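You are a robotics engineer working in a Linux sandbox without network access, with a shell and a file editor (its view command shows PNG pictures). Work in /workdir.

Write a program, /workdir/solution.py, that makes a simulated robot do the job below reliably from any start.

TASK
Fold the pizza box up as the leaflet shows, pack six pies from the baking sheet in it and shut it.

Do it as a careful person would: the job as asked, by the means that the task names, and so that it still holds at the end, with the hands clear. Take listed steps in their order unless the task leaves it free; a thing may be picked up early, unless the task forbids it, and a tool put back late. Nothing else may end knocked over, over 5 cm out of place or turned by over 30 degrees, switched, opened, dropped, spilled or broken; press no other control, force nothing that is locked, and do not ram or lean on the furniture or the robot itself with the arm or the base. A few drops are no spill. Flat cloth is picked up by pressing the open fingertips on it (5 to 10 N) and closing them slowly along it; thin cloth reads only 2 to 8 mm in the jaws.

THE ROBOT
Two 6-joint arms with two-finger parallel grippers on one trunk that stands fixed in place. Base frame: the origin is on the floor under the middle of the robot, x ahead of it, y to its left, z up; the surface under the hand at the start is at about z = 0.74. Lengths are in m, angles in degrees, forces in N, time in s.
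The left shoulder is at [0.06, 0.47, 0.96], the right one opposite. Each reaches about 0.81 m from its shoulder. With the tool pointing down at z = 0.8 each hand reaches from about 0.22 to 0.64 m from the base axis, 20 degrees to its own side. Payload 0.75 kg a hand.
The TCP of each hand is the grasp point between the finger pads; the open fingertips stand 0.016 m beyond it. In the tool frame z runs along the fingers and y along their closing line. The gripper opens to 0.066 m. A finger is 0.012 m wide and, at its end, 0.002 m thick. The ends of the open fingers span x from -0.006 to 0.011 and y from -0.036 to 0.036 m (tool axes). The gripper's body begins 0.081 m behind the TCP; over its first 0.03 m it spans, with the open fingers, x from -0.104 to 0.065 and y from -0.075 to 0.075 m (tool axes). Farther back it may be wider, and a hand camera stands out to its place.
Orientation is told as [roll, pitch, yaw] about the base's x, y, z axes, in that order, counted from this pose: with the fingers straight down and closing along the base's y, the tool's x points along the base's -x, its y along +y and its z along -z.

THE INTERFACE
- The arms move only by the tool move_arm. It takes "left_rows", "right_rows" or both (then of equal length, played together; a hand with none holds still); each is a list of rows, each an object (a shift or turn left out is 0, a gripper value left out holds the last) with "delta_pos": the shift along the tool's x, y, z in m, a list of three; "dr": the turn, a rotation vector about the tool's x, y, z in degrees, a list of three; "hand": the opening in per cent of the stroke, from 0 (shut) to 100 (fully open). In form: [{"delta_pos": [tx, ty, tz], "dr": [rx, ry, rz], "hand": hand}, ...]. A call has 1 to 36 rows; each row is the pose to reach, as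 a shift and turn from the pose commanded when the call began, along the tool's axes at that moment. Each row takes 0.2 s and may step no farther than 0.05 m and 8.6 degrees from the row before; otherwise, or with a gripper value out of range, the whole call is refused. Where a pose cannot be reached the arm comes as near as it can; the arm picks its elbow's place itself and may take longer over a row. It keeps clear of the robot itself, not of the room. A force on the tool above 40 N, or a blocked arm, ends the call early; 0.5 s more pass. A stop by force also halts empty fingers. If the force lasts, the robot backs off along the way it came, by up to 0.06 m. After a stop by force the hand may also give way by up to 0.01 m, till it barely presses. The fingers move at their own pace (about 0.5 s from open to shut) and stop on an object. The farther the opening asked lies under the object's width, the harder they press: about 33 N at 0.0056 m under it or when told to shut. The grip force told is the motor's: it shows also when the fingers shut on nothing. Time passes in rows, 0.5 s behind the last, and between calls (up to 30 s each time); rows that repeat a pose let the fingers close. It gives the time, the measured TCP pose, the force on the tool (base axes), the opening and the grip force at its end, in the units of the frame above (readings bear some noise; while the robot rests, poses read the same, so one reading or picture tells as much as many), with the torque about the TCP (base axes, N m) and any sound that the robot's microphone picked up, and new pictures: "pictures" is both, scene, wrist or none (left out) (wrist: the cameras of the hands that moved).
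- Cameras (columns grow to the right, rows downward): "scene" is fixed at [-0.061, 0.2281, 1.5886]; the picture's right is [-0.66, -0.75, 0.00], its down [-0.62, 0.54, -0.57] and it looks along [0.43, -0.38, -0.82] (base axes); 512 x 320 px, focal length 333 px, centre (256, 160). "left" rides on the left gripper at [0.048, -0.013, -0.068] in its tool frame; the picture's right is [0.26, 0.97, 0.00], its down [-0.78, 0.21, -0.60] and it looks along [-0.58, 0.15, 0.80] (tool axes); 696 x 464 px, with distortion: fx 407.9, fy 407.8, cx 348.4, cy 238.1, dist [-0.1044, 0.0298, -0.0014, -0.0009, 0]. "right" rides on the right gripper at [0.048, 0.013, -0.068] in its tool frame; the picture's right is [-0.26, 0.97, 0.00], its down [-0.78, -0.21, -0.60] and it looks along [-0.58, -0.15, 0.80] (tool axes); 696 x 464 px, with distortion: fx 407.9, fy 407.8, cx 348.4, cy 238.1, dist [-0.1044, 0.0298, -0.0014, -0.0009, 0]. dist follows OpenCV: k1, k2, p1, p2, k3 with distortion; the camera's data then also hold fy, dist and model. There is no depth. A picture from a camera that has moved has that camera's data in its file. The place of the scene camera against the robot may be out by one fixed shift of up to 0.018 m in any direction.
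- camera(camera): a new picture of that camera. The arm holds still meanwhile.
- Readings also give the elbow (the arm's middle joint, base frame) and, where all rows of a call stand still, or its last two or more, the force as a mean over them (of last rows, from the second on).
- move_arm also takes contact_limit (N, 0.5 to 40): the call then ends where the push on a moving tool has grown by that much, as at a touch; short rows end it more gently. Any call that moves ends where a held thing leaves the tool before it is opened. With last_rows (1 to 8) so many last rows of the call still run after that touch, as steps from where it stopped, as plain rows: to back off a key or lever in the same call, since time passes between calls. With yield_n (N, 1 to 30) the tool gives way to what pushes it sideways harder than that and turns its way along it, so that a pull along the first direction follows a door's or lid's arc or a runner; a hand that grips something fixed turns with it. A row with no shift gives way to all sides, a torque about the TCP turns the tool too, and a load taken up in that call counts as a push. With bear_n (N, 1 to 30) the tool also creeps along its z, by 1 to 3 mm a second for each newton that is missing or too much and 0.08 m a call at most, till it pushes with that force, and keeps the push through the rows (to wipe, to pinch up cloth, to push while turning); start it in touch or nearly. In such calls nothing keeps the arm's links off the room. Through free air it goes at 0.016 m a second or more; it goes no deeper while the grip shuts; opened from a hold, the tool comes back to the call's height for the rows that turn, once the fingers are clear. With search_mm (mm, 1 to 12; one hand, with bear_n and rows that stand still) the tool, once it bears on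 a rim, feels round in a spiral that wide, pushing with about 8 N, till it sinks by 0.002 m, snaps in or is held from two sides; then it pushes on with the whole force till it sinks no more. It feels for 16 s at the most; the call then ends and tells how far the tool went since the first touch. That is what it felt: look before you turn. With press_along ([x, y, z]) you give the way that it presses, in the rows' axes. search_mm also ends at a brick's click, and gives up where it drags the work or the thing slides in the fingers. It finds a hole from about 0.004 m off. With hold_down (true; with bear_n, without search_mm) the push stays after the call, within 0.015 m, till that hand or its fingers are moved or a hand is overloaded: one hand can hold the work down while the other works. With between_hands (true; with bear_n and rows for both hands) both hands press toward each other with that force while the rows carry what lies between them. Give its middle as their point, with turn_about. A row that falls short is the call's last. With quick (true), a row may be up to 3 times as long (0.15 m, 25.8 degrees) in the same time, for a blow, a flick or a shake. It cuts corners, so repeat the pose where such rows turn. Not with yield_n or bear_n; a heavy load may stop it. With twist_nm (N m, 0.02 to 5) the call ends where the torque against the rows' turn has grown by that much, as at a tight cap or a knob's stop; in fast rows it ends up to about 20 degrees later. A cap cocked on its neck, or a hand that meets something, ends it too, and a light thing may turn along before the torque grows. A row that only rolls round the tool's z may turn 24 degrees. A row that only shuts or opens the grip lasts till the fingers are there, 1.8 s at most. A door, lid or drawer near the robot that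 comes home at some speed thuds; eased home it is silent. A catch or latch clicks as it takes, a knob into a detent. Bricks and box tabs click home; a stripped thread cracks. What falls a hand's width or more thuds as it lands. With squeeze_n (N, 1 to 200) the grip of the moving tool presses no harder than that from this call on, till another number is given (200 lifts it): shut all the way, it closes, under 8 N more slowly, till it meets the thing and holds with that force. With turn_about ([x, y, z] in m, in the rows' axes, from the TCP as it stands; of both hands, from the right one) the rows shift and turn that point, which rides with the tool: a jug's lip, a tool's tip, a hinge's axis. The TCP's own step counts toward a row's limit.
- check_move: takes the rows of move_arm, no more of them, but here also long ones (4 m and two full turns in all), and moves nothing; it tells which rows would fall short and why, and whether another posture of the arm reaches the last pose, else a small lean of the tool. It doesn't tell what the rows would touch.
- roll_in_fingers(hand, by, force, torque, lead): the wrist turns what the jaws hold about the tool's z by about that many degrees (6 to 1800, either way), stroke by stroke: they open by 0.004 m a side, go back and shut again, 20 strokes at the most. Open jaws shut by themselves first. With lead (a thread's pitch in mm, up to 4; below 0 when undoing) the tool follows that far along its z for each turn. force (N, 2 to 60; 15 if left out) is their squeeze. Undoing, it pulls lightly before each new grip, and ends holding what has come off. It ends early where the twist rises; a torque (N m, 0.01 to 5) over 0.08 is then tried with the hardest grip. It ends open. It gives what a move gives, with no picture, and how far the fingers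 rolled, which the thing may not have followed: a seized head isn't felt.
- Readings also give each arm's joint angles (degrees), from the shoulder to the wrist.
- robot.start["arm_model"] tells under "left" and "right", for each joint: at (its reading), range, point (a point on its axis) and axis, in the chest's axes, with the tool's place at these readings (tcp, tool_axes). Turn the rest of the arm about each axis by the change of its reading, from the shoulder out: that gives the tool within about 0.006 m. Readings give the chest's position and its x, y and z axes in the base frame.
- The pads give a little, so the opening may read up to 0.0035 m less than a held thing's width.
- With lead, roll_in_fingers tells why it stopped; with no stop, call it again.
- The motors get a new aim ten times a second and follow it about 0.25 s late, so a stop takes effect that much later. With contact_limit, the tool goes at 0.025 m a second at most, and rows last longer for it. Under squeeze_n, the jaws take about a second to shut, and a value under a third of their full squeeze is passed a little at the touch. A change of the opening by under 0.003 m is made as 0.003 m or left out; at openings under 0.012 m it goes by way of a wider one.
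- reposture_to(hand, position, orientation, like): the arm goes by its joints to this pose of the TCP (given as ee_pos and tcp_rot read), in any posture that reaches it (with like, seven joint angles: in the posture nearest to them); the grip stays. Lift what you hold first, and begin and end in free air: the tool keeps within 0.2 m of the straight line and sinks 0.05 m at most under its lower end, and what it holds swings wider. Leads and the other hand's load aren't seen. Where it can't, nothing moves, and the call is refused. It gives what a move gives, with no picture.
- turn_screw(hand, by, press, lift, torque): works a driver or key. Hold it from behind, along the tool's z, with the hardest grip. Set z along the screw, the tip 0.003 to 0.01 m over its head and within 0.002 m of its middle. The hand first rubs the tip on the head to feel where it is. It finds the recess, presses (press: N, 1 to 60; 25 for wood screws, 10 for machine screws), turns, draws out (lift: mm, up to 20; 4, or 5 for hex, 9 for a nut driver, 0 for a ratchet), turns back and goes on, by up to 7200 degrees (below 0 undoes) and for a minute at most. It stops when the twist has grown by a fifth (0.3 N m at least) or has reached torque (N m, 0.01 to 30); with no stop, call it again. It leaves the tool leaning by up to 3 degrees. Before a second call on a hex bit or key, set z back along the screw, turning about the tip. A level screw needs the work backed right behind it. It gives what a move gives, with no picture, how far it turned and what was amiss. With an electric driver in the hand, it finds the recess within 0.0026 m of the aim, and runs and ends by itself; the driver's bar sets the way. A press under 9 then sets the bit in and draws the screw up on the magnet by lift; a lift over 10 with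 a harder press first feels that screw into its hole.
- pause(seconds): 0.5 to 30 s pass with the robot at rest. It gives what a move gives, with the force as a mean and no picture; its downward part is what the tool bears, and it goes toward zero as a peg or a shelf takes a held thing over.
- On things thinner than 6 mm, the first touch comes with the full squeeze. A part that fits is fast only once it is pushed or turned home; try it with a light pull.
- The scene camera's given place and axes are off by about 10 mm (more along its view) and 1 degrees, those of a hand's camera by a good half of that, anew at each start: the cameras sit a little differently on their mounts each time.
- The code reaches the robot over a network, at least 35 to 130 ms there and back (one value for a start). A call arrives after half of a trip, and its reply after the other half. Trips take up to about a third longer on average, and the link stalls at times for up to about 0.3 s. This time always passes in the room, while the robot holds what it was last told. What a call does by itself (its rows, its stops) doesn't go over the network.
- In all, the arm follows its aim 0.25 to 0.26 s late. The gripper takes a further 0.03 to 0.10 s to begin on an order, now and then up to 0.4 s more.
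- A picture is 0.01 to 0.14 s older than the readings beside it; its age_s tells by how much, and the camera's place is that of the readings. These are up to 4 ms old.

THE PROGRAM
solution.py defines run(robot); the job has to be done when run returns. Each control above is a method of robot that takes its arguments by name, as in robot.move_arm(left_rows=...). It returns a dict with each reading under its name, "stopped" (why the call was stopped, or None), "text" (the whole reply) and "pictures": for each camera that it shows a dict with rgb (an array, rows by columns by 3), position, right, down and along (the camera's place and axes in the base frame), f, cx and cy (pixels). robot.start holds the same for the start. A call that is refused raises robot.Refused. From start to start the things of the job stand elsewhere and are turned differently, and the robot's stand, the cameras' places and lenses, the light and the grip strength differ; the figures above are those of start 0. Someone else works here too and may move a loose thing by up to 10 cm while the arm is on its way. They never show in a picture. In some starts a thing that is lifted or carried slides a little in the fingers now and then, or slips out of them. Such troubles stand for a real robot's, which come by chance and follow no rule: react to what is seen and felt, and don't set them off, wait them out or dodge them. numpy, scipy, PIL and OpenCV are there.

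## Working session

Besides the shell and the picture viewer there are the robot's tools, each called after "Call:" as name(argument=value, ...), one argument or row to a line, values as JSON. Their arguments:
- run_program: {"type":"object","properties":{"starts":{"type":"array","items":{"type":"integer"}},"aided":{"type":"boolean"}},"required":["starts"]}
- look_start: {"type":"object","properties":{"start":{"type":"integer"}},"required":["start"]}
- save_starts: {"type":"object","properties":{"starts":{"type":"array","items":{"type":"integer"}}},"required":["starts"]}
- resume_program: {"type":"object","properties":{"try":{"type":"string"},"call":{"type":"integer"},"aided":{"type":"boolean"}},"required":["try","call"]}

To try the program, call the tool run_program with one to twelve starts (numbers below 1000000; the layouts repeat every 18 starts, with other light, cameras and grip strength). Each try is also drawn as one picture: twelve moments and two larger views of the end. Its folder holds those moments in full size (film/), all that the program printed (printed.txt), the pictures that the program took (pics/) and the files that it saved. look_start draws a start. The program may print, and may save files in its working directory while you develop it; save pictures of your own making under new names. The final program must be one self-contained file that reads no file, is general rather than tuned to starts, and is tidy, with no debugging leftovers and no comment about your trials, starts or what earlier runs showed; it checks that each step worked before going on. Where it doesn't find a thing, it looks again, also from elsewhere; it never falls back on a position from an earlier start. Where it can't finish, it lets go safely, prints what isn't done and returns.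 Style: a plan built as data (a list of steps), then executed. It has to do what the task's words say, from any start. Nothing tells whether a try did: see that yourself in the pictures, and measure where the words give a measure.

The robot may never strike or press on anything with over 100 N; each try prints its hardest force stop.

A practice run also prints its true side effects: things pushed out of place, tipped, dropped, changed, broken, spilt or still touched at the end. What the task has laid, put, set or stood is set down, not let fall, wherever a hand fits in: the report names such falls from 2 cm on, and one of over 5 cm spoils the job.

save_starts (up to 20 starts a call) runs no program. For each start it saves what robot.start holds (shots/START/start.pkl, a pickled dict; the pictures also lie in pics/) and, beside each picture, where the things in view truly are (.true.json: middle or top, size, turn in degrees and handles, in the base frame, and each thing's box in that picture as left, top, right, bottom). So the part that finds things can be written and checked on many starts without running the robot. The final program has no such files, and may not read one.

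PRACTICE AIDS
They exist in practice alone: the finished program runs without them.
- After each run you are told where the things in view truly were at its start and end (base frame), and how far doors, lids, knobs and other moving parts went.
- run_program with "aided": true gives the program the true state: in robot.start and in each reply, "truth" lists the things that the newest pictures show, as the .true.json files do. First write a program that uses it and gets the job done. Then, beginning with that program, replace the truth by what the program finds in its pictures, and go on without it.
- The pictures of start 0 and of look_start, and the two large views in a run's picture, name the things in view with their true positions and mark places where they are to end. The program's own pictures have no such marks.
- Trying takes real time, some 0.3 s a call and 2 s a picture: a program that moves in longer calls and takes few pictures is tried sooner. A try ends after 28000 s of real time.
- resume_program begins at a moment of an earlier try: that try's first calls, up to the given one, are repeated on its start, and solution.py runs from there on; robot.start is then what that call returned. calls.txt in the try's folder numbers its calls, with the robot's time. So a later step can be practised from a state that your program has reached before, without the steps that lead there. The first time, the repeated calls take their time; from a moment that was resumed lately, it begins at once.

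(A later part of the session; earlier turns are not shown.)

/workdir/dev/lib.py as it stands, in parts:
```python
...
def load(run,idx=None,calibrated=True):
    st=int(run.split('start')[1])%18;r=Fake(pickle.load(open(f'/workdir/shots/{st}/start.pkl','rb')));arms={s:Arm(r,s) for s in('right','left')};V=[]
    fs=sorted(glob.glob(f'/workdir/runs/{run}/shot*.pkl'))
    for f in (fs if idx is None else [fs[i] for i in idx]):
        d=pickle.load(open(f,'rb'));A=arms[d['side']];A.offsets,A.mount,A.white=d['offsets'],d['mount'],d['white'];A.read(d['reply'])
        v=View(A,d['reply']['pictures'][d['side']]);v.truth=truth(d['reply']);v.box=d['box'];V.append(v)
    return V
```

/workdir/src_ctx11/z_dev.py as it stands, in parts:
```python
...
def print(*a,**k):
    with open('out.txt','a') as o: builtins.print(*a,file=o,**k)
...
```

```bash
cd /workdir; sed -n 331,640p src/d_job.py; cat src/z_dev.py; cat exp/e1.py
```

```text
            for name in ('far side', 'near side'):
                self.square(name)
            self.inspect('front')
            C, sign = self.crease('front'), self.over('front', 0)[1]

            def stop(out, high, width, force):
                return astride(C, sign, -out, high, 0, width), width, -force * Z

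            before = np.array([self.profile('front', 'lip', 17)[0] + 12, 65, 60, 0])
            arm.travel([stop(*before + [6, 50, 0, 0])[0]], 60)
            arm.settle(stop(*before)[0])
            for after in np.array(ROLL):
                if not arm.follow([stop(*before + (after - before) * t) for t in ramp(8)], step=4, squeeze_n=200) and after[1] < 30:
                    arm.follow([stop(*after)], step=4, squeeze_n=200)
                show(self, 'front', 'roll')     # DEV
                before = after
                if after[1] < 40 and arm.pose[2, 3] - self.table > 47 and attempt < 2:
                    break
            else:
                return
            arm.rise(80, STROKE)

    def lock_front(self):
        """Pinch the inner wall against the front wall, and rock the hand till the tabs have clicked into their slots."""
        arm, C = self.right, self.crease('front')
        arm.clicks = 0

        def rock(change, lift, width, count, **options):
            tips = arm.pose[:3, 3]
            arm.nudge([(shift(z=lift * t) @ about(tips, C[:3, 1], -change * t), width) for t in ramp(count)], **options)
            show(self, 'front', 'rock')     # DEV

        for height in (20, 14, 24, 14, 18):
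            arm.nudge([(shift(), 0)] * 5, squeeze_n=200)
            show(self, 'front', 'shut')     # DEV
            for change in (6, 6, -6, -6, -6, -5, 5, 6):      # the tabs scrape over the base
                if arm.width > 12:
                    rock(change, 0, 0, 3)
            for squeeze in (11, 18, 7):
                for change, lift in ((0, 0), (5, -1.5), (5, -1.5), (-10, 0)):
                    if arm.width < 12 and arm.clicks < 2:
                        rock(change, lift, 0, 5, squeeze_n=squeeze)
            arm.nudge([(shift(), width) for width in (16, 20, 24, 28, 32)], squeeze_n=200)
            rock(-np.degrees(np.arcsin(arm.pose[:3, 2] @ C[:3, 0])), self.table + height - arm.pose[2, 3], None, 4)
            if arm.clicks:
                self.box.update(front=90, top=81, lip=98)
                self.box['x'], self.box['y'] = carry(self.level(), [0, carry(inv(self.level()), arm.pose[:3, 3])[1] - 103, 0])[:2]
                return arm.rise(90)
        arm.nudge([(shift(*-20 * t * C[:3, 0]), 32 + 34 * t) for t in ramp(5)])
        raise Trouble('the tabs of the front wall have not clicked home')

    # -------------------------------------------------------------- the lid

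    def hold_box(self):
        """The left hand takes the near side, so that the box stays down."""
        arm, B = self.left, self.level()
        for tilt in range(46, 60, 3):
            T = B @ hand_at(-101.6, 52, 39, -90, -tilt)
            q = arm.posture(T)
            if q is not None and q[2] > 36:
                break
        arm.swing(shift(z=70) @ T @ shift(z=-40))
        arm.travel([shift(z=20) @ T @ shift(z=-40)], 40)
        arm.settle(T, 40, step=12)
        arm.travel([T] * 4, 0, squeeze_n=200)
        arm.press(17)
        print('   hold', tilt, carry(inv(B), arm.pose[:3, 3]), arm.width, arm.force)     # DEV

    def free_box(self):
        arm = self.left
        arm.bear(3, [STILL] * 5)
        back = -arm.pose[:3, 2]
        arm.ease([(shift(), 30)] * 3 + [(shift(*(back * 60 + Z * 40) * t), None) for t in ramp(4)])
        arm.rise(60)
        arm.swing(PARK['left'])

    def lift_lid(self):
        """Lift the lid by its flap, and bend first the back wall's crease and then the lid's."""
        arm = self.right
        self.inspect('flap')
        self.box['flap'] = 92
        spot = (45, -372, 0)
        above, T = (self.gripping('flap', spot, lift, X) for lift in (80, 0))
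        arm.swing(above)
        arm.travel([above], 44)
        arm.settle(T, 44)
        arm.travel([T] * 6, 0, squeeze_n=14)
        held, before = inv(frames(self.box)['flap']) @ shift(*-2 * self.level()[:3, 1]) @ T, np.array([0, 0, 92.])
        for *angles, wait in LIFT:
            arm.travel([frames(dict(self.box, **dict(zip(('back', 'lid', 'flap'), before + (angles - before) * t))))['flap'] @ held
                        for t in ramp(10)], step=12, angle=3)
            if wait:
                arm.read(self.robot.pause(seconds=wait))
            before = np.array(angles)
            lidshow(self, angles)     # DEV
        arm.travel([arm.goal] * 3, 24, squeeze_n=200)
        arm.travel([shift(z=50) @ arm.goal @ shift(z=-75)], step=10)
        arm.rise(60)
        self.box.update(back=19, lid=25, flap=100)
        lidshow(self, 'free')     # DEV

    def on_lid(self, back, lid, x, along, swing):
        """The open hand with one fingertip on the lid's outside, swung about it so far toward the near wing."""
        F, lean = frames(dict(self.box, back=back, lid=lid))['lid'], np.clip(132 - back - lid, 4, 50)
        under = np.sin(np.radians(max(105 - back - lid - lean, 0))) * (203 - along)
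        hand = self.level()[:3, :3] @ rot(X, lean) @ rot(-Y, .35 * swing) @ rot(Z, 90 - swing) @ DOWN[:3, :3]
        return pose(hand, carry(F, [x, -157.3 - along, -4 - under])) @ shift(y=STROKE / 2)

    def swing_lid(self):
        """Bring the lid over with one fingertip, and fold the near wing in with the other finger as it comes to the wall."""
        arm, stops = self.right, np.array(SHUT, float)
        arm.swing(BEHIND_LID)
        arm.swing(self.on_lid(*stops[0]) @ shift(z=-90))
        for before, after in zip(stops[[0, *range(len(stops) - 1)]], stops):
            arm.follow([(self.on_lid(*before + (after - before) * t), STROKE, None) for t in ramp(6)], step=10, angle=4, squeeze_n=200)
            lidshow(self, after)     # DEV

    def lower_lid(self):
        arm = self.right
        arm.travel([shift(z=-38) @ arm.goal], step=5)
        for force in (4, 8):
            arm.bear(force, [STILL] * 6)
        lidshow(self, 'down')     # DEV
        arm.ease([(shift(z=10 * t), None) for t in ramp(5)])
        arm.rise(100)
        self.box.update({'back': 87, 'lid': 83, 'flap': 92, 'near wing': 90, 'far wing': 90})

    def press_lid(self):
        """Press the lid home at its front edge."""
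        arm = self.right
        for _ in range(3):
            self.overview(1, {'lid': 8})
            spot = self.level() @ hand_at(0, 70, 0)
            arm.swing(shift(z=130) @ spot)
            arm.travel([shift(z=100) @ spot], 0)
            arm.travel([shift(z=58) @ spot], step=5)
            arm.press(6)
            height = arm.pose[2, 3] - self.table
            lidshow(self, 'press')     # DEV
            arm.ease([(shift(z=12 * t), None) for t in ramp(12)])
            arm.rise(70)
            self.box.update(back=90, lid=91)
            if height < 56:
                return
        raise Trouble('the lid does not go down')

    # -------------------------------------------------------------- the pies

    def stance(self, arm, spot, tilt, others=()):
        """A way for a hand that leans so far to hold a pie at a spot, clear of other pies and of the robot's body; or None."""
        bearing = np.degrees(np.arctan2(*(spot - arm.points[0, :2])[::-1]))
        for off in (0, 25, -25, 50, -50, 75, -75):
            T = hand_at(*spot, self.table + PIE_GRIP, bearing + off, -tilt)
            fingers = carry(T, [(0, 38, -12), (0, -38, -12)])[:, :2]
            clear = (norm(np.maximum(carry(T, PALM)[:, ::2] - PLANK, 0), axis=1).min() > 32
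                     and all(norm(fingers - pie, axis=1).min() > 38 for pie in others if norm(pie - spot) > 30))
            if clear and all((q := arm.posture(shift(z=lift) @ T)) is not None and q[2] > 34 for lift in (0, 75)):
                return T

    def tilt_for(self, arm, spots, others=()):
        """The least lean with which a hand can carry a pie level between these spots, or None."""
        return next((tilt for tilt in TILTS[arm.side]
                     if all(self.stance(arm, spot, tilt, others) is not None for spot in spots)), None)

    def in_box(self, pie):
        return abs(carry(inv(self.level()), [*pie, 0])[:2]).max() < 100

    def find_pies(self, count):
        """Look from one place after another till so many pies have been seen outside the box."""
        pies = []
        for side, place in PIE_VIEWS:
            arm = getattr(self, side)
            arm.swing(hand_at(*place))
            for pie in View(arm, arm.shoot()).pies(self.table + PIE_TOP):
                if not self.in_box(pie) and all(norm(pie - other) > 35 for other in pies):
                    pies.append(pie)
            arm.swing(PARK[side])
            if len(pies) >= count:
                break
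        pieshow(self, arm, pies)     # DEV
        return sorted(pies, key=lambda pie: norm(pie - self.right.points[0, :2]))

    def take_pie(self, arm, spot, tilt, others):
        """Lift the pie that lies at about that spot. False if it is not there or does not stay in the hand."""
        T = self.stance(arm, spot, tilt, others)
        arm.swing(shift(z=75) @ T)
        for _ in range(3):
            arm.travel([shift(z=50) @ T], STROKE)
            seen = sorted(View(arm, arm.shoot()).pies(self.table + PIE_TOP), key=lambda pie: norm(pie - T[:2, 3]))
            pieshow(self, arm, seen[:1])     # DEV
            if not seen or norm(seen[0] - spot) > 16:
                return False
            off = seen[0] - T[:2, 3]
            T = shift(*off) @ T
            if norm(off) < 9:
                break
        arm.settle(shift(z=26) @ T, step=12)
        arm.settle(T, step=8)
        arm.nudge([(shift(), 0)] * 8, squeeze_n=PIE_SQUEEZE)
        pieshow(self, arm, 'grip')     # DEV
        self.grasp = arm.pose[2, 3] - self.table
        if arm.width > 30 and arm.travel([shift(z=45) @ T], step=12) and arm.width > 30:
            return True
        arm.rise(40, STROKE, squeeze_n=200)
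        return False

    def put_pie(self, arm, T, over):
        """Carry the pie, so far above the table, to T, and set it down there. False if it is lost on the way."""
        low = shift(z=self.table + self.grasp + 1.5 - T[2, 3]) @ T
        here = shift(z=low[2, 3] + over - arm.goal[2, 3]) @ arm.goal
        held = (arm.travel([between(here, shift(z=over) @ low, .15), shift(z=over) @ low], step=20)
                and arm.settle(shift(z=28) @ low, step=12) and arm.settle(low, step=8))
        pieshow(self, arm, 'put')     # DEV
        arm.nudge([(shift(), 59)] * 5, squeeze_n=200)
        arm.rise(80)
        return held

    def relay(self, pie, spots, others):
        """The left hand sets a pie where the right one reaches it. Gives that spot, or None."""
        for spot in spots:
            tilt = self.tilt_for(self.left, [pie, spot], others)
            if tilt is not None and self.tilt_for(self.right, [spot], others) is not None:
                self.right.swing(PARK['right'])
                done = (self.take_pie(self.left, pie, tilt, others)
                        and self.put_pie(self.left, self.stance(self.left, spot, tilt, others), 42))
                self.left.swing(PARK['left'])
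                return spot if done else None
        raise Trouble('a pie is out of reach')

    def packed(self):
        """Where pies lie in the box, in its own frame."""
        view = self.look(lambda: self.level() @ hand_at(-80, 20, 220, 0, 10), {'back': 8, 'lid': 8})
        pies = [pie for pie in view.pies(self.table + PIE_TOP) if self.in_box(pie)]
        pieshow(self, self.right, pies)     # DEV
        return [carry(inv(self.level()), [*pie, 0])[:2] for pie in pies]

    def pack(self):
        """Bring the pies into the box one by one, and count them there."""
        waiting, sheet, vacated = [], [], []
        for _ in range(14):
            inside = self.packed()
            if len(inside) >= 6:
                return
            if not waiting:
                self.right.swing(PARK['right'])
                waiting = self.find_pies(6 - len(inside))
                sheet += waiting
                vacated = [spot for spot in vacated if all(norm(spot - pie) > 70 for pie in waiting)]
                if not waiting:
                    continue
            pie = waiting.pop(0)
            if self.tilt_for(self.right, [pie], waiting) is None:
                room = lambda spot: min(norm(spot - sheet, axis=1).min() - 64, carry(inv(self.level()), [*spot, 0])[1] - 108)
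                pie = self.relay(pie, vacated + sorted(RELAYS, key=room, reverse=True), waiting)
            else:
                vacated.append(pie)
            slot = max(SLOTS, key=lambda slot: min([52] + [norm(other - slot) for other in inside]))
            tilt = pie is not None and self.tilt_for(self.right, [pie], waiting)
            if pie is None or not (self.take_pie(self.right, pie, tilt, waiting)
                                   and self.put_pie(self.right, self.level() @ hand_at(*slot, 0, 0, -tilt), 68)):
                waiting = []
        raise Trouble('not all six pies are in the box')

    def park(self):
        for arm in (self.right, self.left):
            arm.swing(PARK[arm.side])


PLAN = [
    ('survey',),
    ('reach_far_side',),
    ('raise_flap', 'far side', 87, 153),
    ('free_near_side',),
    ('raise_flap', 'near side', 87, 153),
    ('move_box', 410, -320, 3),
    ('fold_ear', 'far back ear', 'in'),
    ('fold_ear', 'near back ear', 'in'),
    ('fold_ear', 'far front ear', 'in'),
    ('fold_ear', 'near front ear', 'in'),
    ('move_box', 410, -320, 3),
    ('raise_flap', 'top', 65, 120),
    ('raise_flap', 'front', 50),
    ('roll_over',),
    ('lock_front',),
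    ('move_box', 410, -270, 3),
    ('raise_flap', 'far wing', 91, 168),
    ('raise_flap', 'near wing', 51),
    ('raise_flap', 'flap', 97, 173),
    ('fold_ear', 'far back ear', 'square'),
    ('fold_ear', 'near back ear', 'square'),
    ('move_box', 400, -235, 0),
    ('hold_box',),
    ('lift_lid',),
    ('free_box',),
    ('pack',),
    ('hold_box',),
    ('swing_lid',),
    ('free_box',),
    ('lower_lid',),
    ('press_lid',),
    ('park',)]


# ---- development only
import pickle, time
np.set_printoptions(suppress=True,linewidth=200,precision=1)
NAMES={'left side':'far side','right side':'near side','left front ear':'far front ear','right front ear':'near front ear','left back ear':'far back ear','right back ear':'near back ear','front wall':'front','wall top':'top','inner wall':'lip','back wall':'back','lid':'lid','lid flap':'flap','left lid wing':'far wing','right lid wing':'near wing'}
def truth(r):
    o={}
    for t in r.get('truth',[]):
        if t['name']=='pizza box': o.update(x=t['centre'][0]*1000,y=t['centre'][1]*1000,z=t['centre'][2]*1000-1.5,yaw=t['yaw']%360-180,tilt=t['tilt'])
        elif 'now' in t: o[NAMES[t['name'][10:]]]=t['now']
    return o
SHOTS=[]
_shoot=Arm.shoot
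def _logged(s,*a):
    shot=_shoot(s,*a)
    pickle.dump(dict(reply=s.reply,side=s.side,offsets=s.offsets,mount=s.mount,white=s.white,box=dict(JOB[0].box) if JOB and JOB[0].box else None),open('shot%03d.pkl'%len(SHOTS),'wb'));SHOTS.append(0)
    return shot
Arm.shoot=_logged
import builtins
def print(*a,**k):
    with open('out.txt','a') as o: builtins.print(*a,file=o,**k)
JOB=[];VERBOSE=0;QUIET=0;WATCH=[]
def report(job,view,box,share,hinges):
    t=truth(view.arm.reply)
    d=np.array([box[k]-t[k] for k in('x','y','z','yaw')]) if 'x' in t else ''
    if not QUIET or share<.5: print(f" look{len(SHOTS)-1} sh{share:.2f} ov{view.overlap(box):.2f} at {box['x']:.0f},{box['y']:.0f},{box['yaw']:.0f} err{d}",*[f"{k}={box[k]:.0f}/{t.get(k)}" for k in hinges])
def show(job,name,tag,A=None):
    A=A or job.right;t=truth(A.reply);b=dict(job.box,**{k:t[k] for k in('x','y','yaw') if k in t})
    keep=job.box;job.box=b;C=job.crease(name);job.box=keep
    T=inv(C)@A.pose;a,o=sorted((carry(inv(C),A.finger(s)) for s in(1,-1)),key=lambda p:p[0])
    print(f"   {tag} in {a[0]:.0f},{a[2]:.1f} out {o[0]:.0f},{o[2]:.1f} l{np.degrees(np.arctan2(T[0,2],-T[2,2])):.0f} F{A.force[0]:.0f},{A.force[1]:.0f},{A.force[2]:.0f} w{A.width:.0f} g{A.grip:.0f} d{b['x']-keep['x']:.0f},{b['y']-keep['y']:.0f},{t.get('yaw',0)-keep['yaw']:.0f} {'t%.0f '%t['tilt'] if t.get('tilt') else ''}a{t.get(name)}",*[f"{k}={t.get(k)}" for k in WATCH],(A.reply['stopped'] or '')[30:60])
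class Counted:
    def __init__(s,robot,n): s.robot,s.n,s.start,s.Refused=robot,n,robot.start,robot.Refused
    def __getattr__(s,k):
        def f(**a):
            s.n+=1;r=getattr(s.robot,k)(**a)
            known=('t:','left_','right_','chest','stops so far','left joints allow','right joints allow')
            notes=[l for l in r['text'].split('\n') if l and not l.startswith(known)]
            with open('log.pkl','ab') as o: pickle.dump(dict(n=s.n,call=k,args=a,notes=notes,reply={k:v for k,v in r.items() if k not in('pictures',)},cmd={A.side:A.command for A in (JOB[0].left,JOB[0].right)} if JOB else None),o)
            if notes and VERBOSE and notes!=['taken']: print('   #',s.n,' | '.join(notes)[:VERBOSE])
            return r
        return f
def play(robot,plan,state=None):
    d=pickle.load(open(state,'rb')) if state else {'n':0}
    if state:
        robot.start.setdefault('arm_model',d['start']['arm_model']);robot.start['pictures']=d['start']['pictures']
    R=Counted(robot,d['n']);job=Job(R);JOB.append(job)
    if state:
        job.__dict__.update(d['job'])
        for A in (job.left,job.right): A.__dict__.update(d[A.side])
    for step,*args in plan:
        print('==',step if isinstance(step,str) else step.__name__,*args,'@',R.n,time.strftime('%H:%M'))
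        f=getattr(job,step) if isinstance(step,str) else lambda *a:step(job,*a)
        try: f(*args)
        except Trouble as e: print('TROUBLE',e);builtins.print('TROUBLE',e,R.n);break
        pickle.dump(dict(n=R.n,start=d.get('start',robot.start),job={k:v for k,v in job.__dict__.items() if k not in('robot','left','right')},
            **{A.side:{k:v for k,v in A.__dict__.items() if k!='robot'} for A in(job.left,job.right)}),open(f'state{R.n}.pkl','wb'))
    print('== end @',R.n)
def watch(job,*a): WATCH[:]=a

def known(job,*names):
    """take the box from the truth"""
    job.right.shoot(job.right.width);t=truth(job.right.reply)
    job.box.update({k:t[k] for k in ('yaw',)+names if k in t},x=t['x']+1.5,y=t['y']+3)
    print('   known',{k:round(v) for k,v in t.items()})
def lidshow(job,tag,A=None):
    A=A or job.right;t=truth(job.robot.camera(camera='scene'));t.update(truth(A.reply))
    print('  ',tag,'tip',carry(inv(job.level()),A.pose[:3,3]).round(),'F',A.force.round(),f'w{A.width:.0f}',*[f'{k}={t[k]:.0f}' for k in('x','y','yaw','tilt','back','lid','flap','far wing','near wing') if k in t],(A.reply['stopped'] or '')[30:60])
def pieshow(job,A,pies):
    T=np.array([t['centre'] for t in A.reply.get('truth',[]) if t['name']=='pie']).reshape(-1,3)*1000
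    if isinstance(pies,str):
        p=A.pose[:3,3];d=(T[norm(T-p,axis=1).argmin()]-p).round(1) if len(T) else ''
        print('   ',pies,A.side,p.round(),f'w{A.width:.1f} g{A.grip:.1f}',d,(A.reply['stopped'] or '')[30:60])
    else: print('    pies',*[(str((p-T[norm(T[:,:2]-p,axis=1).argmin(),:2]).round()) if len(T) else str(p.round())) for p in pies])
def run(robot):
    global VERBOSE,QUIET
    VERBOSE=70
    play(robot,PLAN)
```

```bash
cd /workdir; cat dev/pries.py; python3 dev/pries.py 076 'near wing' 'far wing' | cut -c1-260
```

```text
# summary of the pries and overbends of a run: pries.py NNN [names]
import re,sys,glob
for f in sorted(glob.glob(f'/workdir/runs/{sys.argv[1]}_start*/out.txt')):
    out=[]
    for blk in open(f).read().split('== ')[1:]:
        if blk.startswith('raise_flap'):
            name=re.match(r'raise_flap (.*?) \d',blk)[1];r=[]
            if sys.argv[2:] and name not in sys.argv[2:]: continue
            for l in blk.split('\n'):
                a=re.search(r' a(-?[\d.]+)',l)
                if l.startswith('   roll') and a: r.append(f"{float(a[1]):.0f}"+(f"(l{re.search(r' l(-?\d+)',l)[1]})" if float(a[1])<20 else ''))
                if 'force on the tool' in l and '#' in l: r.append('!')
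                if l.startswith('   back') and a: r.append('B%.0f'%float(a[1]))
                m=re.search(re.escape(name)+r'=(-?\d+)/(-?[\d.]+)',l)
                if l.startswith(' look') and m and abs(float(m[1])-float(m[2]))>6: r.append(f'[saw {m[1]}/{float(m[2]):.0f}]')
            out.append(name+': '+' '.join(r))
    print(f.split('/')[3][4:],' | '.join(out))
start1 
start11 far wing: 3(l14) 19(l46) 73 ! B80 [saw 90/80] B96 | near wing: 0(l1) 0(l1) 0(l-2) 0(l1) 0(l-2) 0(l1) 0(l1) 0(l1) 0(l1) 0(l1) 0(l1) 0(l-2) 0(l1) 0(l1) 0(l1) 0(l1)
start13 far wing: 15(l33) ! ! 63 82 [saw 56/47] B82 [saw 93/82] | near wing: 0(l11) ! 0(l3) 10(l20) 11(l11) 54 98
start14 far wing: ! 18(l39) ! 62 83 ! ! B93 B100 | near wing: 19(l39) 74 103
start17 
start3 far wing: 4(l14) 50 ! ! 60 ! 70 110 ! B101 | near wing: 0(l-3) ! 0(l-3) 4(l20) ! 4(l-3) ! 4(l-3) ! 3(l-3) ! 4(l-3) ! 4(l-3) 14(l26) ! 14(l-3) ! 14(l-3) ! 15(l-3) ! 14(l-3) ! 14(l-3) ! 14(l-3) ! 14(l-3)
start4 far wing: 16(l33) ! 69 ! B88 [saw 81/88] B99 | near wing: ! 0(l-3) 0(l11) [saw -6/0] ! 0(l-3) 0(l11) 5(l20) 8(l20) 57 101
start6 
start9 far wing: 16(l30) ! ! 62 84 ! [saw 57/48] ! ! B86 [saw 94/86] B98 | near wing: 
```

```bash
cd /workdir; for s in 11 3 9; do echo "--- $s"; awk '/== raise_flap far wing/,/== raise_flap flap/' runs/076_start$s/out.txt | cut -c1-170 | awk 'NR<75' | grep -v "^   r " | head -60; done | head -150
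```

```text
--- 11
== raise_flap far wing 91 168 @ 508 18:50
 look49 sh0.81 ov0.99 at 407,-268,3 err[-1.6  0.2 -0.2  0.1] far wing=0/0.1
   close in -16,0.7 out 42,-1.5 l-2 F14,-1,20 w58 g7 d2,-0,-0 a0.3 
   roll in -8,0.9 out 27,9.7 l14 F4,1,29 w36 g0 d-4,1,-1 a2.6 
 look50 sh0.84 ov0.99 at 403,-268,3 err[-0.5 -0.6 -0.7  0.8] far wing=2/2.6
   close in -12,1.0 out 45,-1.1 l-2 F15,-0,21 w57 g5 d1,1,-1 a2.8 
   # 549 stopped in row 3 (right hand): the held thing left the tool; the comma
   roll in -1,2.2 out 24,28.5 l46 F-3,1,4 w36 g0 d-14,2,-1 a19.0  the held thing left the tool;
 look51 sh0.83 ov1.00 at 386,-266,2 err[-1.1 -0.  -0.8 -0.1] far wing=21/19.0
   close in -16,0.9 out 38,-1.3 l-2 F14,-3,19 w54 g6 d1,0,0 a19.4 
   roll in -1,1.8 out 23,28.1 l48 F2,-0,29 w36 g6 d-6,2,-1 a72.9 
   # 576 stopped in row 3 (right hand): the force on the tool passed its limit 
 look52 sh0.76 ov0.99 at 378,-261,1 err[3.2 2.2 0.6 0.6] far wing=47/41.5
   press in -29,0.9 out 37,2.6 l2 F2,-0,21 w66 g0 d-3,-2,-1 a41.5 
   lean in -26,1.5 out 1,26.4 l42 F-6,-1,30 w37 g0 d-4,-2,-1 a106.6 
   over in -25,1.6 out -8,17.3 l42 F1,-1,24 w24 g0 d-4,-1,-1 a123.4 
   over in -23,2.0 out -13,11.1 l42 F6,-2,19 w14 g1 d-4,-1,-1 a143.1 
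   back in -24,1.1 out 17,7.3 l9 F4,1,23 w41 g0 d-4,-1,-1 a79.6 
 look53 sh0.82 ov1.00 at 374,-262,-0 err[ 2.4  0.1 -0.6 -0.1] far wing=90/79.6
   press in -40,0.9 out 13,2.4 l2 F5,-0,20 w54 g0 d-4,-0,-1 a72.1 
   lean in -37,1.8 out -0,35.1 l42 F-3,-1,27 w50 g0 d-4,-0,-1 a100.9 
   over in -36,1.7 out -10,25.3 l42 F2,-1,27 w36 g0 d-4,1,-1 a118.1 
   over in -36,2.1 out -19,17.3 l42 F6,-1,20 w23 g0 d-4,1,-1 a139.1 
   over in -35,1.9 out -26,9.5 l42 F8,-2,22 w11 g0 d-4,1,-1 a161.8 
   back in -36,1.0 out 19,9.1 l8 F5,1,25 w56 g0 d-6,2,-1 a96.0 
 look54 sh0.76 ov1.00 at 367,-258,-1 err[-0.2  1.6  0.2 -0. ] far wing=101/96.0
== raise_flap near wing 51 @ 614 18:56
 look55 sh0.70 ov0.94 at 367,-260,-1 err[ 0.1 -0.   0.  -0.2] near wing=-2/0.1
   # 617 right hand out of reach, approached as far as the arm can: row 4 (row 
   # 618 right hand out of reach, approached as far as the arm can: row 1 (row 
   # 619 right hand out of reach, approached as far as the arm can: row 1 (row 
   # 620 right hand out of reach, approached as far as the arm can: row 1 (row 
   # 621 right hand out of reach, approached as far as the arm can: row 1 (row 
   # 622 right hand out of reach, approached as far as the arm can: row 1 (row 
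   # 623 right hand out of reach, approached as far as the arm can: row 2 (row 
   close in 4,57.1 out 43,55.8 l-2 F-0,-0,2 w39 g0 d-0,0,0 a0.1 
   # 624 right hand out of reach, approached as far as the arm can: row 1 (row 
   roll in 4,45.4 out 43,45.9 l1 F-4,-0,0 w39 g0 d-0,0,0 a0.1 
   # 626 right hand out of reach, approached as far as the arm can: row 1 (row 
   # 627 right hand out of reach, approached as far as the arm can: row 1 (row 
 look56 sh0.72 ov0.94 at 367,-260,-1 err[-0.4 -0.2 -0.  -0.1] near wing=-3/0.1
   # 632 right hand out of reach, approached as far as the arm can: row 4 (row 
   # 633 right hand out of reach, approached as far as the arm can: row 1 (row 
   # 634 right hand out of reach, approached as far as the arm can: row 1 (row 
   # 635 right hand out of reach, approached as far as the arm can: row 1 (row 
   # 636 right hand out of reach, approached as far as the arm can: row 1 (row 
   # 637 right hand out of reach, approached as far as the arm can: row 1 (row 
   # 638 right hand out of reach, approached as far as the arm can: row 2 (row 
   close in 4,55.7 out 42,54.2 l-2 F0,-0,3 w38 g0 d0,0,0 a0.1 
   # 639 right hand out of reach, approached as far as the arm can: row 1 (row 
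   roll in 4,43.2 out 42,43.6 l1 F-4,1,1 w38 g0 d0,0,0 a0.1 
   # 641 right hand out of reach, approached as far as the arm can: row 1 (row 
   # 642 right hand out of reach, approached as far as the arm can: row 1 (row 
 look57 sh0.76 ov0.94 at 368,-260,-1 err[ 0.6 -0.4  0.1 -0.2] near wing=-3/0.1
   # 647 right hand out of reach, approached as far as the arm can: row 4 (row 
   # 648 right hand out of reach, approached as far as the arm can: row 1 (row 
   # 649 right hand out of reach, approached as far as the arm can: row 1 (row 
   # 650 right hand out of reach, approached as far as the arm can: row 1 (row 
   # 651 right hand out of reach, approached as far as the arm can: row 1 (row 
   # 652 right hand out of reach, approached as far as the arm can: row 1 (row 
--- 3
== raise_flap far wing 91 168 @ 594 18:53
 look58 sh0.91 ov0.84 at 414,-274,3 err[-1.  -2.5 -2.1  0.5] far wing=0/1.3
   close in -14,1.1 out 44,-1.2 l-2 F14,-1,22 w59 g6 d1,3,-1 a1.2 
   roll in -13,0.8 out 23,9.8 l14 F1,-1,28 w37 g0 d-5,4,-1 a4.1 
 look59 sh0.90 ov0.86 at 412,-273,2 err[-0.5 -3.3 -2.2  0.3] far wing=0/4.1
   close in -12,1.2 out 44,-1.1 l-2 F14,-1,20 w56 g7 d0,3,-0 a4.0 
   roll in 2,3.2 out 29,31.6 l46 F12,-2,23 w39 g11 d-17,6,-1 a50.1 
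   # 636 stopped in row 3 (right hand): the force on the tool passed its limit 
 look60 sh0.83 ov0.84 at 393,-268,1 err[-3.7 -2.1 -1.9  0.8] far wing=22/22.1
   close in -15,1.3 out 40,-1.1 l-2 F13,-1,19 w55 g7 d3,3,-1 a22.4 
   # 659 stopped in row 3 (right hand): the force on the tool passed its limit 
   roll in 2,3.7 out 30,28.1 l41 F-5,-0,9 w37 g15 d-3,3,-1 a60.3  the force on the tool passed 
 look61 sh0.88 ov0.85 at 389,-264,0 err[-2.4 -3.  -2.3  0.4] far wing=30/30.0
   close in -14,1.5 out 37,1.8 l0 F11,-1,18 w51 g3 d2,3,-0 a30.3 
   # 682 stopped in row 3 (right hand): the force on the tool passed its limit 
   roll in 3,2.8 out 29,23.4 l38 F-6,1,8 w34 g5 d0,5,-1 a69.9  the force on the tool passed 
 look62 sh0.90 ov0.84 at 387,-260,-0 err[-3.1 -2.4 -2.5  0.7] far wing=35/33.5
   close in -14,1.2 out 24,0.1 l-2 F5,-0,21 w38 g4 d3,2,-1 a53.7 
   roll in -14,2.5 out 5,23.0 l48 F1,-3,28 w28 g0 d2,3,-1 a110.0 
   # 708 stopped in row 4 (right hand): the force on the tool passed its limit 
   # 709 right hand out of reach, approached as far as the arm can: row 6 (row 
 look63 sh0.87 ov0.82 at 381,-258,-2 err[-4.1 -2.3 -2.   0.4] far wing=62/64.6
   press in -44,1.7 out 22,3.6 l2 F3,-1,19 w65 g0 d4,2,-0 a64.6 
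   # 720 right hand out of reach, approached as far as the arm can: row 5 (row 
   lean in -43,2.4 out -2,22.3 l26 F4,-1,12 w46 g0 d4,2,-0 a105.2 
   over in -42,2.1 out -12,16.9 l26 F-2,-0,23 w33 g1 d4,2,-0 a131.8 
   over in -42,2.2 out -26,10.5 l26 F0,2,23 w19 g0 d4,2,-0 a160.9 
   over in -43,2.3 out -30,8.7 l26 F6,-0,21 w14 g0 d4,2,-0 a166.9 
   # 726 right hand out of reach, approached as far as the arm can: row 1 (row 
   back in -43,2.2 out 1,24.4 l27 F4,0,18 w49 g0 d3,2,-0 a101.0 
 look64 sh0.80 ov0.86 at 382,-258,-2 err[-1.  -2.7 -1.9  0.6] far wing=95/100.2
== raise_flap near wing 51 @ 730 19:00
 look65 sh0.72 ov0.94 at 383,-259,-3 err[-0.2 -3.6 -1.5  0.5] near wing=-3/0.3
   # 738 right hand out of reach, approached as far as the arm can: row 2 (row 
   # 740 right hand out of reach, approached as far as the arm can: row 2 (row 
   close in -13,2.2 out 40,0.2 l-2 F-3,0,16 w53 g6 d0,4,-0 a0.6 
   # 743 right hand out of reach, approached as far as the arm can: row 1 (row 
   roll in -16,3.0 out 46,-0.2 l-3 F3,1,5 w63 g0 d0,4,1 a0.1  the force on the tool passed 
   # 744 right hand out of reach, approached as far as the arm can: row 2 (row 
 look66 sh0.80 ov0.93 at 384,-258,-2 err[ 0.9 -3.3 -1.4 -0.5] near wing=-1/0.1
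   close in -13,1.8 out 43,-0.3 l-2 F-10,-0,25 w56 g6 d-1,3,0 a0.2 
   # 757 stopped in row 3 (right hand): the force on the tool passed its limit 
   roll in -18,3.4 out 43,-0.0 l-3 F2,1,-2 w62 g0 d0,3,0 a0.0  the force on the tool passed 
 look67 sh0.75 ov0.93 at 383,-258,-2 err[-0.9 -3.2 -1.4  0.2] near wing=-6/0.0
   close in -12,1.8 out 42,-0.1 l-2 F-10,1,24 w54 g6 d1,3,-0 a0.4 
   roll in -6,2.7 out 27,14.6 l20 F-10,2,15 w36 g0 d4,4,1 a4.2 
 look68 sh0.86 ov0.93 at 388,-258,-1 err[ 1.7 -3.  -1.6 -0.3] near wing=3/4.2
   close in -12,2.0 out 42,0.2 l-2 F-5,0,14 w54 g4 d-2,3,0 a4.4 
   # 792 stopped in row 3 (right hand): the force on the tool passed its limit 
   roll in -10,2.2 out 43,-0.3 l-3 F-3,1,6 w53 g2 d-1,3,0 a3.6  the force on the tool passed 
 look69 sh0.80 ov0.93 at 387,-258,-1 err[ 0.4 -2.8 -1.5 -0.1] near wing=1/3.6
   close in -12,1.9 out 42,-0.5 l-3 F-4,-0,21 w53 g7 d-0,3,0 a3.6 
   # 808 stopped in row 3 (right hand): the force on the tool passed its limit 
   roll in -11,2.1 out 42,-0.4 l-3 F-3,0,8 w53 g1 d-0,3,0 a3.6  the force on the tool passed 
 look70 sh0.80 ov0.91 at 387,-258,-1 err[ 0.4 -4.3 -1.5  0.1] near wing=-1/3.6
   close in -13,1.9 out 41,0.1 l-2 F-7,1,21 w54 g3 d-0,4,-0 a3.8 
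   # 822 stopped in row 3 (right hand): the force on the tool passed its limit 
   roll in -12,2.3 out 41,-0.4 l-3 F-2,2,8 w53 g0 d-0,4,-0 a3.2  the force on the tool passed 
 look71 sh0.84 ov0.91 at 388,-258,-1 err[ 1.2 -3.7 -1.5  0. ] near wing=2/3.5
   close in -16,2.3 out 40,0.1 l-2 F-8,1,20 w56 g6 d-1,4,-0 a3.5 
--- 9
== raise_flap far wing 91 168 @ 562 18:53
 look59 sh0.88 ov0.99 at 408,-275,4 err[ 5.7 -0.2 -0.8  0.5] far wing=0/0.1
   close in -7,1.0 out 51,-1.1 l-2 F16,-1,20 w58 g6 d-6,0,-0 a0.4 
   roll in -7,1.8 out 22,18.8 l30 F10,-1,19 w34 g0 d-13,1,-0 a15.7 
   # 582 stopped in row 4 (right hand): the force on the tool passed its limit 
 look60 sh0.89 ov1.00 at 404,-274,4 err[ 5.7 -0.4 -2.4 -0.1] far wing=18/15.7
   close in -10,1.3 out 46,-1.1 l-2 F16,-1,20 w56 g6 d-6,1,0 a15.7 
   # 605 stopped in row 3 (right hand): the force on the tool passed its limit 
   roll in 6,2.4 out 35,26.1 l40 F0,-0,1 w37 g7 d-18,2,-1 a61.6  the force on the tool passed 
 look61 sh0.87 ov1.00 at 389,-272,3 err[ 4.  -0.9 -2.   0.1] far wing=30/28.9
   close in -11,1.2 out 42,0.8 l-1 F13,-2,20 w52 g7 d-4,1,-0 a29.3 
   roll in 2,2.6 out 24,27.7 l49 F12,-2,29 w33 g8 d-8,4,-1 a83.7 
   # 631 stopped in row 3 (right hand): the force on the tool passed its limit 
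 look62 sh0.73 ov0.98 at 382,-265,1 err[ 7.9  1.8 -0.6 -0.2] far wing=57/48.1
   press in -27,1.2 out 39,3.1 l2 F4,-1,19 w66 g0 d-9,-2,-1 a48.0 
   # 643 stopped in row 10 (right hand): the force on the tool passed its limit
   lean in 1,2.5 out 31,28.7 l41 F4,-1,15 w40 g0 d-22,4,-5 a64.6 
   over in 8,5.5 out 33,28.5 l42 F5,-0,21 w34 g23 d-22,5,-6 a65.4 
   over in 9,13.9 out 28,30.8 l43 F9,-1,20 w25 g12 d-22,5,-6 a73.4 
   over in 7,22.1 out 18,32.8 l43 F3,1,25 w16 g19 d-22,5,-6 a87.0 
   # 649 stopped in row 4 (right hand): the held thing left the tool; the comma
   over in -12,7.7 out -7,11.8 l39 F2,-0,12 w7 g4 d-28,4,-5 a138.3 
   # 654 stopped in row 9 (right hand): the force on the tool passed its limit 
   back in -7,1.5 out 41,6.8 l6 F-1,-1,20 w48 g0 d-28,4,-6 a85.9 
 look63 sh0.63 ov1.00 at 358,-260,-5 err[ 6.   0.2 -1.2  0.3] far wing=94/85.9
 look65 sh0.80 ov0.92 at 359,-260,-5 err[ 7.5 -0.5 -1.2  0.2] far wing=84/None
 look66 sh0.80 ov1.00 at 358,-260,-5 err[ 6.3 -0.2 -1.8  0.3] far wing=86/85.9
```

```bash
cd /workdir; python3 - <<'E'
import json,glob
for s in range(18):
    f=glob.glob(f'shots/{s}/pics/*scene*.true.json')
    if not f: print(s,'none');continue
    d=json.load(open(f[0]))
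    d=d if isinstance(d,list) else d.get('things',d)
    o=[]
    for t in d:
        if t['name'] in('pie',) or t['name'].startswith('pizza box:') or 'now' in t: continue
        o.append(f"{t['name'][:10]} {[round(v*1000) for v in t.get('centre',t.get('top',[0]))]} {[round(v*1000) for v in t.get('size',[])]} y{t.get('yaw')}")
    print(s,' | '.join(o))
E
```

```text
0 pizza box [368, -277, 741] [203, 213, 3] y178.0 | pizza box  [368, -279, 743] [176, 176] y178.0 | baking she [405, 159, 744] [170, 260, 9] y101.0
1 pizza box [398, -317, 741] [203, 213, 3] y166.0 | pizza box  [398, -318, 743] [176, 176] y166.0 | baking she [325, 131, 744] [170, 260, 9] y155.0
2 pizza box [450, -350, 741] [203, 213, 3] y167.0 | pizza box  [449, -352, 743] [176, 176] y167.0
3 pizza box [329, -242, 741] [203, 213, 3] y-172.0 | pizza box  [329, -244, 743] [176, 176] y-172.0 | box leafle [630, -429, 873] [420, 193, 265] y-87.0 | baking she [351, 113, 744] [170, 260, 9] y124.0
4 pizza box [301, -274, 741] [203, 213, 3] y161.0 | pizza box  [300, -275, 743] [176, 176] y161.0 | baking she [399, 172, 744] [170, 260, 9] y-144.0
5 pizza box [393, -109, 741] [203, 213, 3] y-163.0 | pizza box  [393, -111, 743] [176, 176] y-163.0 | baking she [561, 212, 744] [170, 260, 9] y80.0
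6 pizza box [412, -313, 741] [203, 213, 3] y157.0 | pizza box  [412, -315, 743] [176, 176] y157.0 | baking she [475, 182, 744] [170, 260, 9] y153.0
7 pizza box [467, -282, 741] [203, 213, 3] y166.0 | pizza box  [467, -283, 743] [176, 176] y166.0 | baking she [512, 60, 744] [170, 260, 9] y-76.0
8 pizza box [430, -295, 741] [203, 213, 3] y166.0 | pizza box  [430, -296, 743] [176, 176] y166.0 | baking she [343, 92, 744] [170, 260, 9] y-85.0
9 pizza box [303, -294, 741] [203, 213, 3] y-169.0 | pizza box  [303, -295, 743] [176, 176] y-169.0 | baking she [358, 182, 744] [170, 260, 9] y115.0
10 pizza box [314, -386, 741] [203, 213, 3] y177.0 | pizza box  [314, -388, 743] [176, 176] y177.0 | baking she [371, 80, 744] [170, 260, 9] y-90.0
11 pizza box [385, -356, 741] [203, 213, 3] y153.0 | pizza box  [384, -357, 743] [176, 176] y153.0 | baking she [466, 29, 744] [170, 260, 9] y99.0
12 pizza box [404, -238, 741] [203, 213, 3] y160.0 | pizza box  [404, -240, 743] [176, 176] y160.0 | baking she [368, 117, 744] [170, 260, 9] y-51.0
13 pizza box [348, -313, 741] [203, 213, 3] y-178.0 | pizza box  [348, -314, 743] [176, 176] y-178.0 | baking she [322, 10, 744] [170, 260, 9] y-86.0
14 pizza box [300, -251, 741] [203, 213, 3] y-161.0 | pizza box  [300, -252, 743] [176, 176] y-161.0 | baking she [363, 142, 744] [170, 260, 9] y43.0 | box leafle [651, -270, 873] [420, 193, 265] y-72.0
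15 pizza box [393, -240, 741] [203, 213, 3] y-160.0 | pizza box  [393, -242, 743] [176, 176] y-160.0 | baking she [457, 142, 744] [170, 260, 9] y-111.0
16 pizza box [287, -304, 741] [203, 213, 3] y-165.0 | pizza box  [288, -305, 743] [176, 176] y-165.0 | baking she [390, 67, 744] [170, 260, 9] y173.0
17 pizza box [429, -147, 741] [203, 213, 3] y172.0 | pizza box  [428, -149, 743] [176, 176] y172.0 | baking she [525, 179, 744] [170, 260, 9] y78.0
```

```bash
cd /workdir; ls runs/076_start4 | head -30; ls runs/076_start4/film
```

```text
calls.txt
film
film.png
log.pkl
out.txt
pics
printed.txt
shot000.pkl
shot001.pkl
shot002.pkl
shot003.pkl
shot004.pkl
shot005.pkl
shot006.pkl
shot007.pkl
shot008.pkl
shot009.pkl
shot010.pkl
shot011.pkl
shot012.pkl
shot013.pkl
shot014.pkl
shot015.pkl
shot016.pkl
shot017.pkl
shot018.pkl
shot019.pkl
shot020.pkl
shot021.pkl
shot022.pkl
00_0s.png
01_106s.png
02_297s.png
03_718s.png
04_1112s.png
05_1690s.png
06_2014s.png
07_2045s.png
08_2400s.png
09_2411s.png
10_2420s.png
11_2459s.png
```

```bash
cd /workdir; python3 - <<'E'
import pickle,glob,numpy as np
seen={}
for d in sorted(glob.glob('runs/07[56]_start*'))+sorted(glob.glob('runs/0[0-2]*_start*')):
    s=int(d.split('start')[1])%18
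    if s in seen: continue
    for f in sorted(glob.glob(d+'/shot*.pkl'))[:16]:
        r=pickle.load(open(f,'rb'))['reply']
        for t in r.get('truth',[]):
            if 'leafle' in t['name'] and s not in seen: seen[s]=t
for s,t in sorted(seen.items()): print(s,np.round(np.array(t['centre'])*1000),t['yaw'])
print(seen[4])
E
```

```text
0 [ 775. -204.  873.] -88.0
1 [ 725. -309.  873.] -104.0
2 [ 778. -341.  873.] -96.0
3 [ 630. -429.  873.] -87.0
5 [ 768. -194.  873.] -89.0
6 [ 756. -324.  873.] -78.0
7 [ 814. -404.  873.] -90.0
9 [ 691. -222.  873.] -87.0
13 [ 643. -332.  873.] -90.0
14 [ 651. -270.  873.] -72.0
16 [ 628. -339.  873.] -83.0
17 [ 819. -179.  873.] -101.0Traceback (most recent call last):
  File "<stdin>", line 11, in <module>
KeyError: 4
```

View /workdir/runs/076_start4/film/04_1112s.png

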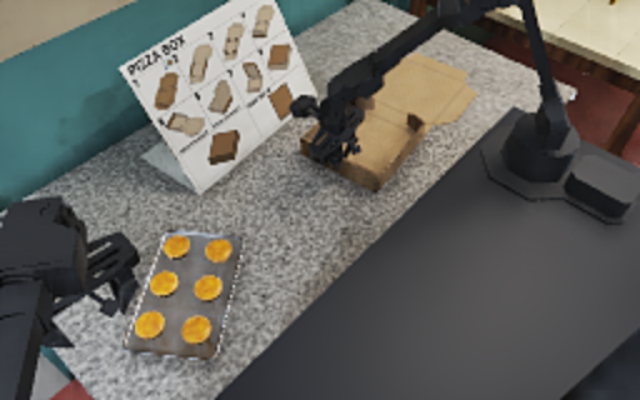

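```bash
cd /workdir; python3 - <<'E'
import pickle,glob,numpy as np
for s in (3,13,14,9,4):
    last=None
    f=open(f'runs/076_start{s}/log.pkl','rb')
    while 1:
        try: e=pickle.load(f)
        except EOFError: break
        for t in e['reply'].get('truth',[]):
            if 'leafle' in t['name']:
                c=tuple(np.round(np.array(t['centre'])*1000))+(t['yaw'],)
                if c!=last: print(s,e['n'],c); last=c
E
cat runs/076_start3/printed.txt | tail -5; grep -h "== " runs/076_start4/out.txt
```

```text
3 1 (np.float64(630.0), np.float64(-429.0), np.float64(873.0), -87.0)
3 268 (np.float64(635.0), np.float64(-430.0), np.float64(873.0), -88.0)
3 278 (np.float64(636.0), np.float64(-430.0), np.float64(873.0), -89.0)
3 279 (np.float64(640.0), np.float64(-428.0), np.float64(873.0), -88.0)
3 287 (np.float64(641.0), np.float64(-428.0), np.float64(873.0), -88.0)
3 288 (np.float64(642.0), np.float64(-428.0), np.float64(873.0), -88.0)
3 295 (np.float64(644.0), np.float64(-428.0), np.float64(873.0), -88.0)
3 300 (np.float64(646.0), np.float64(-427.0), np.float64(873.0), -88.0)
3 301 (np.float64(648.0), np.float64(-427.0), np.float64(873.0), -88.0)
3 309 (np.float64(649.0), np.float64(-427.0), np.float64(873.0), -88.0)
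3 344 (np.float64(650.0), np.float64(-427.0), np.float64(873.0), -88.0)
3 379 (np.float64(661.0), np.float64(-422.0), np.float64(873.0), -91.0)
3 381 (np.float64(663.0), np.float64(-422.0), np.float64(873.0), -91.0)
3 382 (np.float64(677.0), np.float64(-421.0), np.float64(873.0), -92.0)
3 383 (np.float64(678.0), np.float64(-421.0), np.float64(873.0), -92.0)
13 1 (np.float64(643.0), np.float64(-332.0), np.float64(873.0), -90.0)
13 326 (np.float64(647.0), np.float64(-332.0), np.float64(873.0), -91.0)
13 329 (np.float64(648.0), np.float64(-332.0), np.float64(873.0), -91.0)
13 331 (np.float64(649.0), np.float64(-332.0), np.float64(873.0), -90.0)
13 339 (np.float64(650.0), np.float64(-332.0), np.float64(873.0), -90.0)
13 340 (np.float64(651.0), np.float64(-331.0), np.float64(873.0), -90.0)
13 413 (np.float64(654.0), np.float64(-331.0), np.float64(873.0), -90.0)
13 414 (np.float64(666.0), np.float64(-331.0), np.float64(873.0), -90.0)
13 416 (np.float64(677.0), np.float64(-331.0), np.float64(873.0), -90.0)
13 417 (np.float64(678.0), np.float64(-331.0), np.float64(873.0), -90.0)
14 1 (np.float64(651.0), np.float64(-270.0), np.float64(873.0), -72.0)
14 239 (np.float64(660.0), np.float64(-270.0), np.float64(873.0), -74.0)
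14 331 (np.float64(667.0), np.float64(-270.0), np.float64(873.0), -74.0)
9 8 (np.float64(691.0), np.float64(-222.0), np.float64(873.0), -87.0)
4 130 (np.float64(679.0), np.float64(-192.0), np.float64(873.0), -85.0)
TROUBLE the near wing does not stay up 978
== survey @ 0 18:27
== reach_far_side @ 29 18:28
== raise_flap far side 87 153 @ 29 18:28
== free_near_side @ 121 18:32
== raise_flap near side 87 153 @ 131 18:33
== move_box 410 -320 3 @ 282 18:39
== fold_ear far back ear in @ 292 18:39
== fold_ear near back ear in @ 310 18:40
== fold_ear far front ear in @ 328 18:41
== fold_ear near front ear in @ 346 18:42
== move_box 410 -320 3 @ 364 18:43
== raise_flap top 65 120 @ 374 18:43
== raise_flap front 50 @ 471 18:48
== roll_over @ 524 18:51
== lock_front @ 547 18:52
== move_box 410 -270 3 @ 567 18:53
== raise_flap far wing 91 168 @ 577 18:53
== raise_flap near wing 51 @ 661 18:58
== raise_flap flap 97 173 @ 824 19:05
== fold_ear far back ear square @ 917 19:10
== fold_ear near back ear square @ 939 19:11
== move_box 400 -235 0 @ 958 19:12
== hold_box @ 968 19:12
== lift_lid @ 976 19:12
== free_box @ 1003 19:14
== pack @ 1007 19:15
== hold_box @ 1196 19:21
== swing_lid @ 1204 19:21
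== free_box @ 1226 19:22
== lower_lid @ 1230 19:22
== press_lid @ 1236 19:23
== park @ 1246 19:23
== end @ 1248
```

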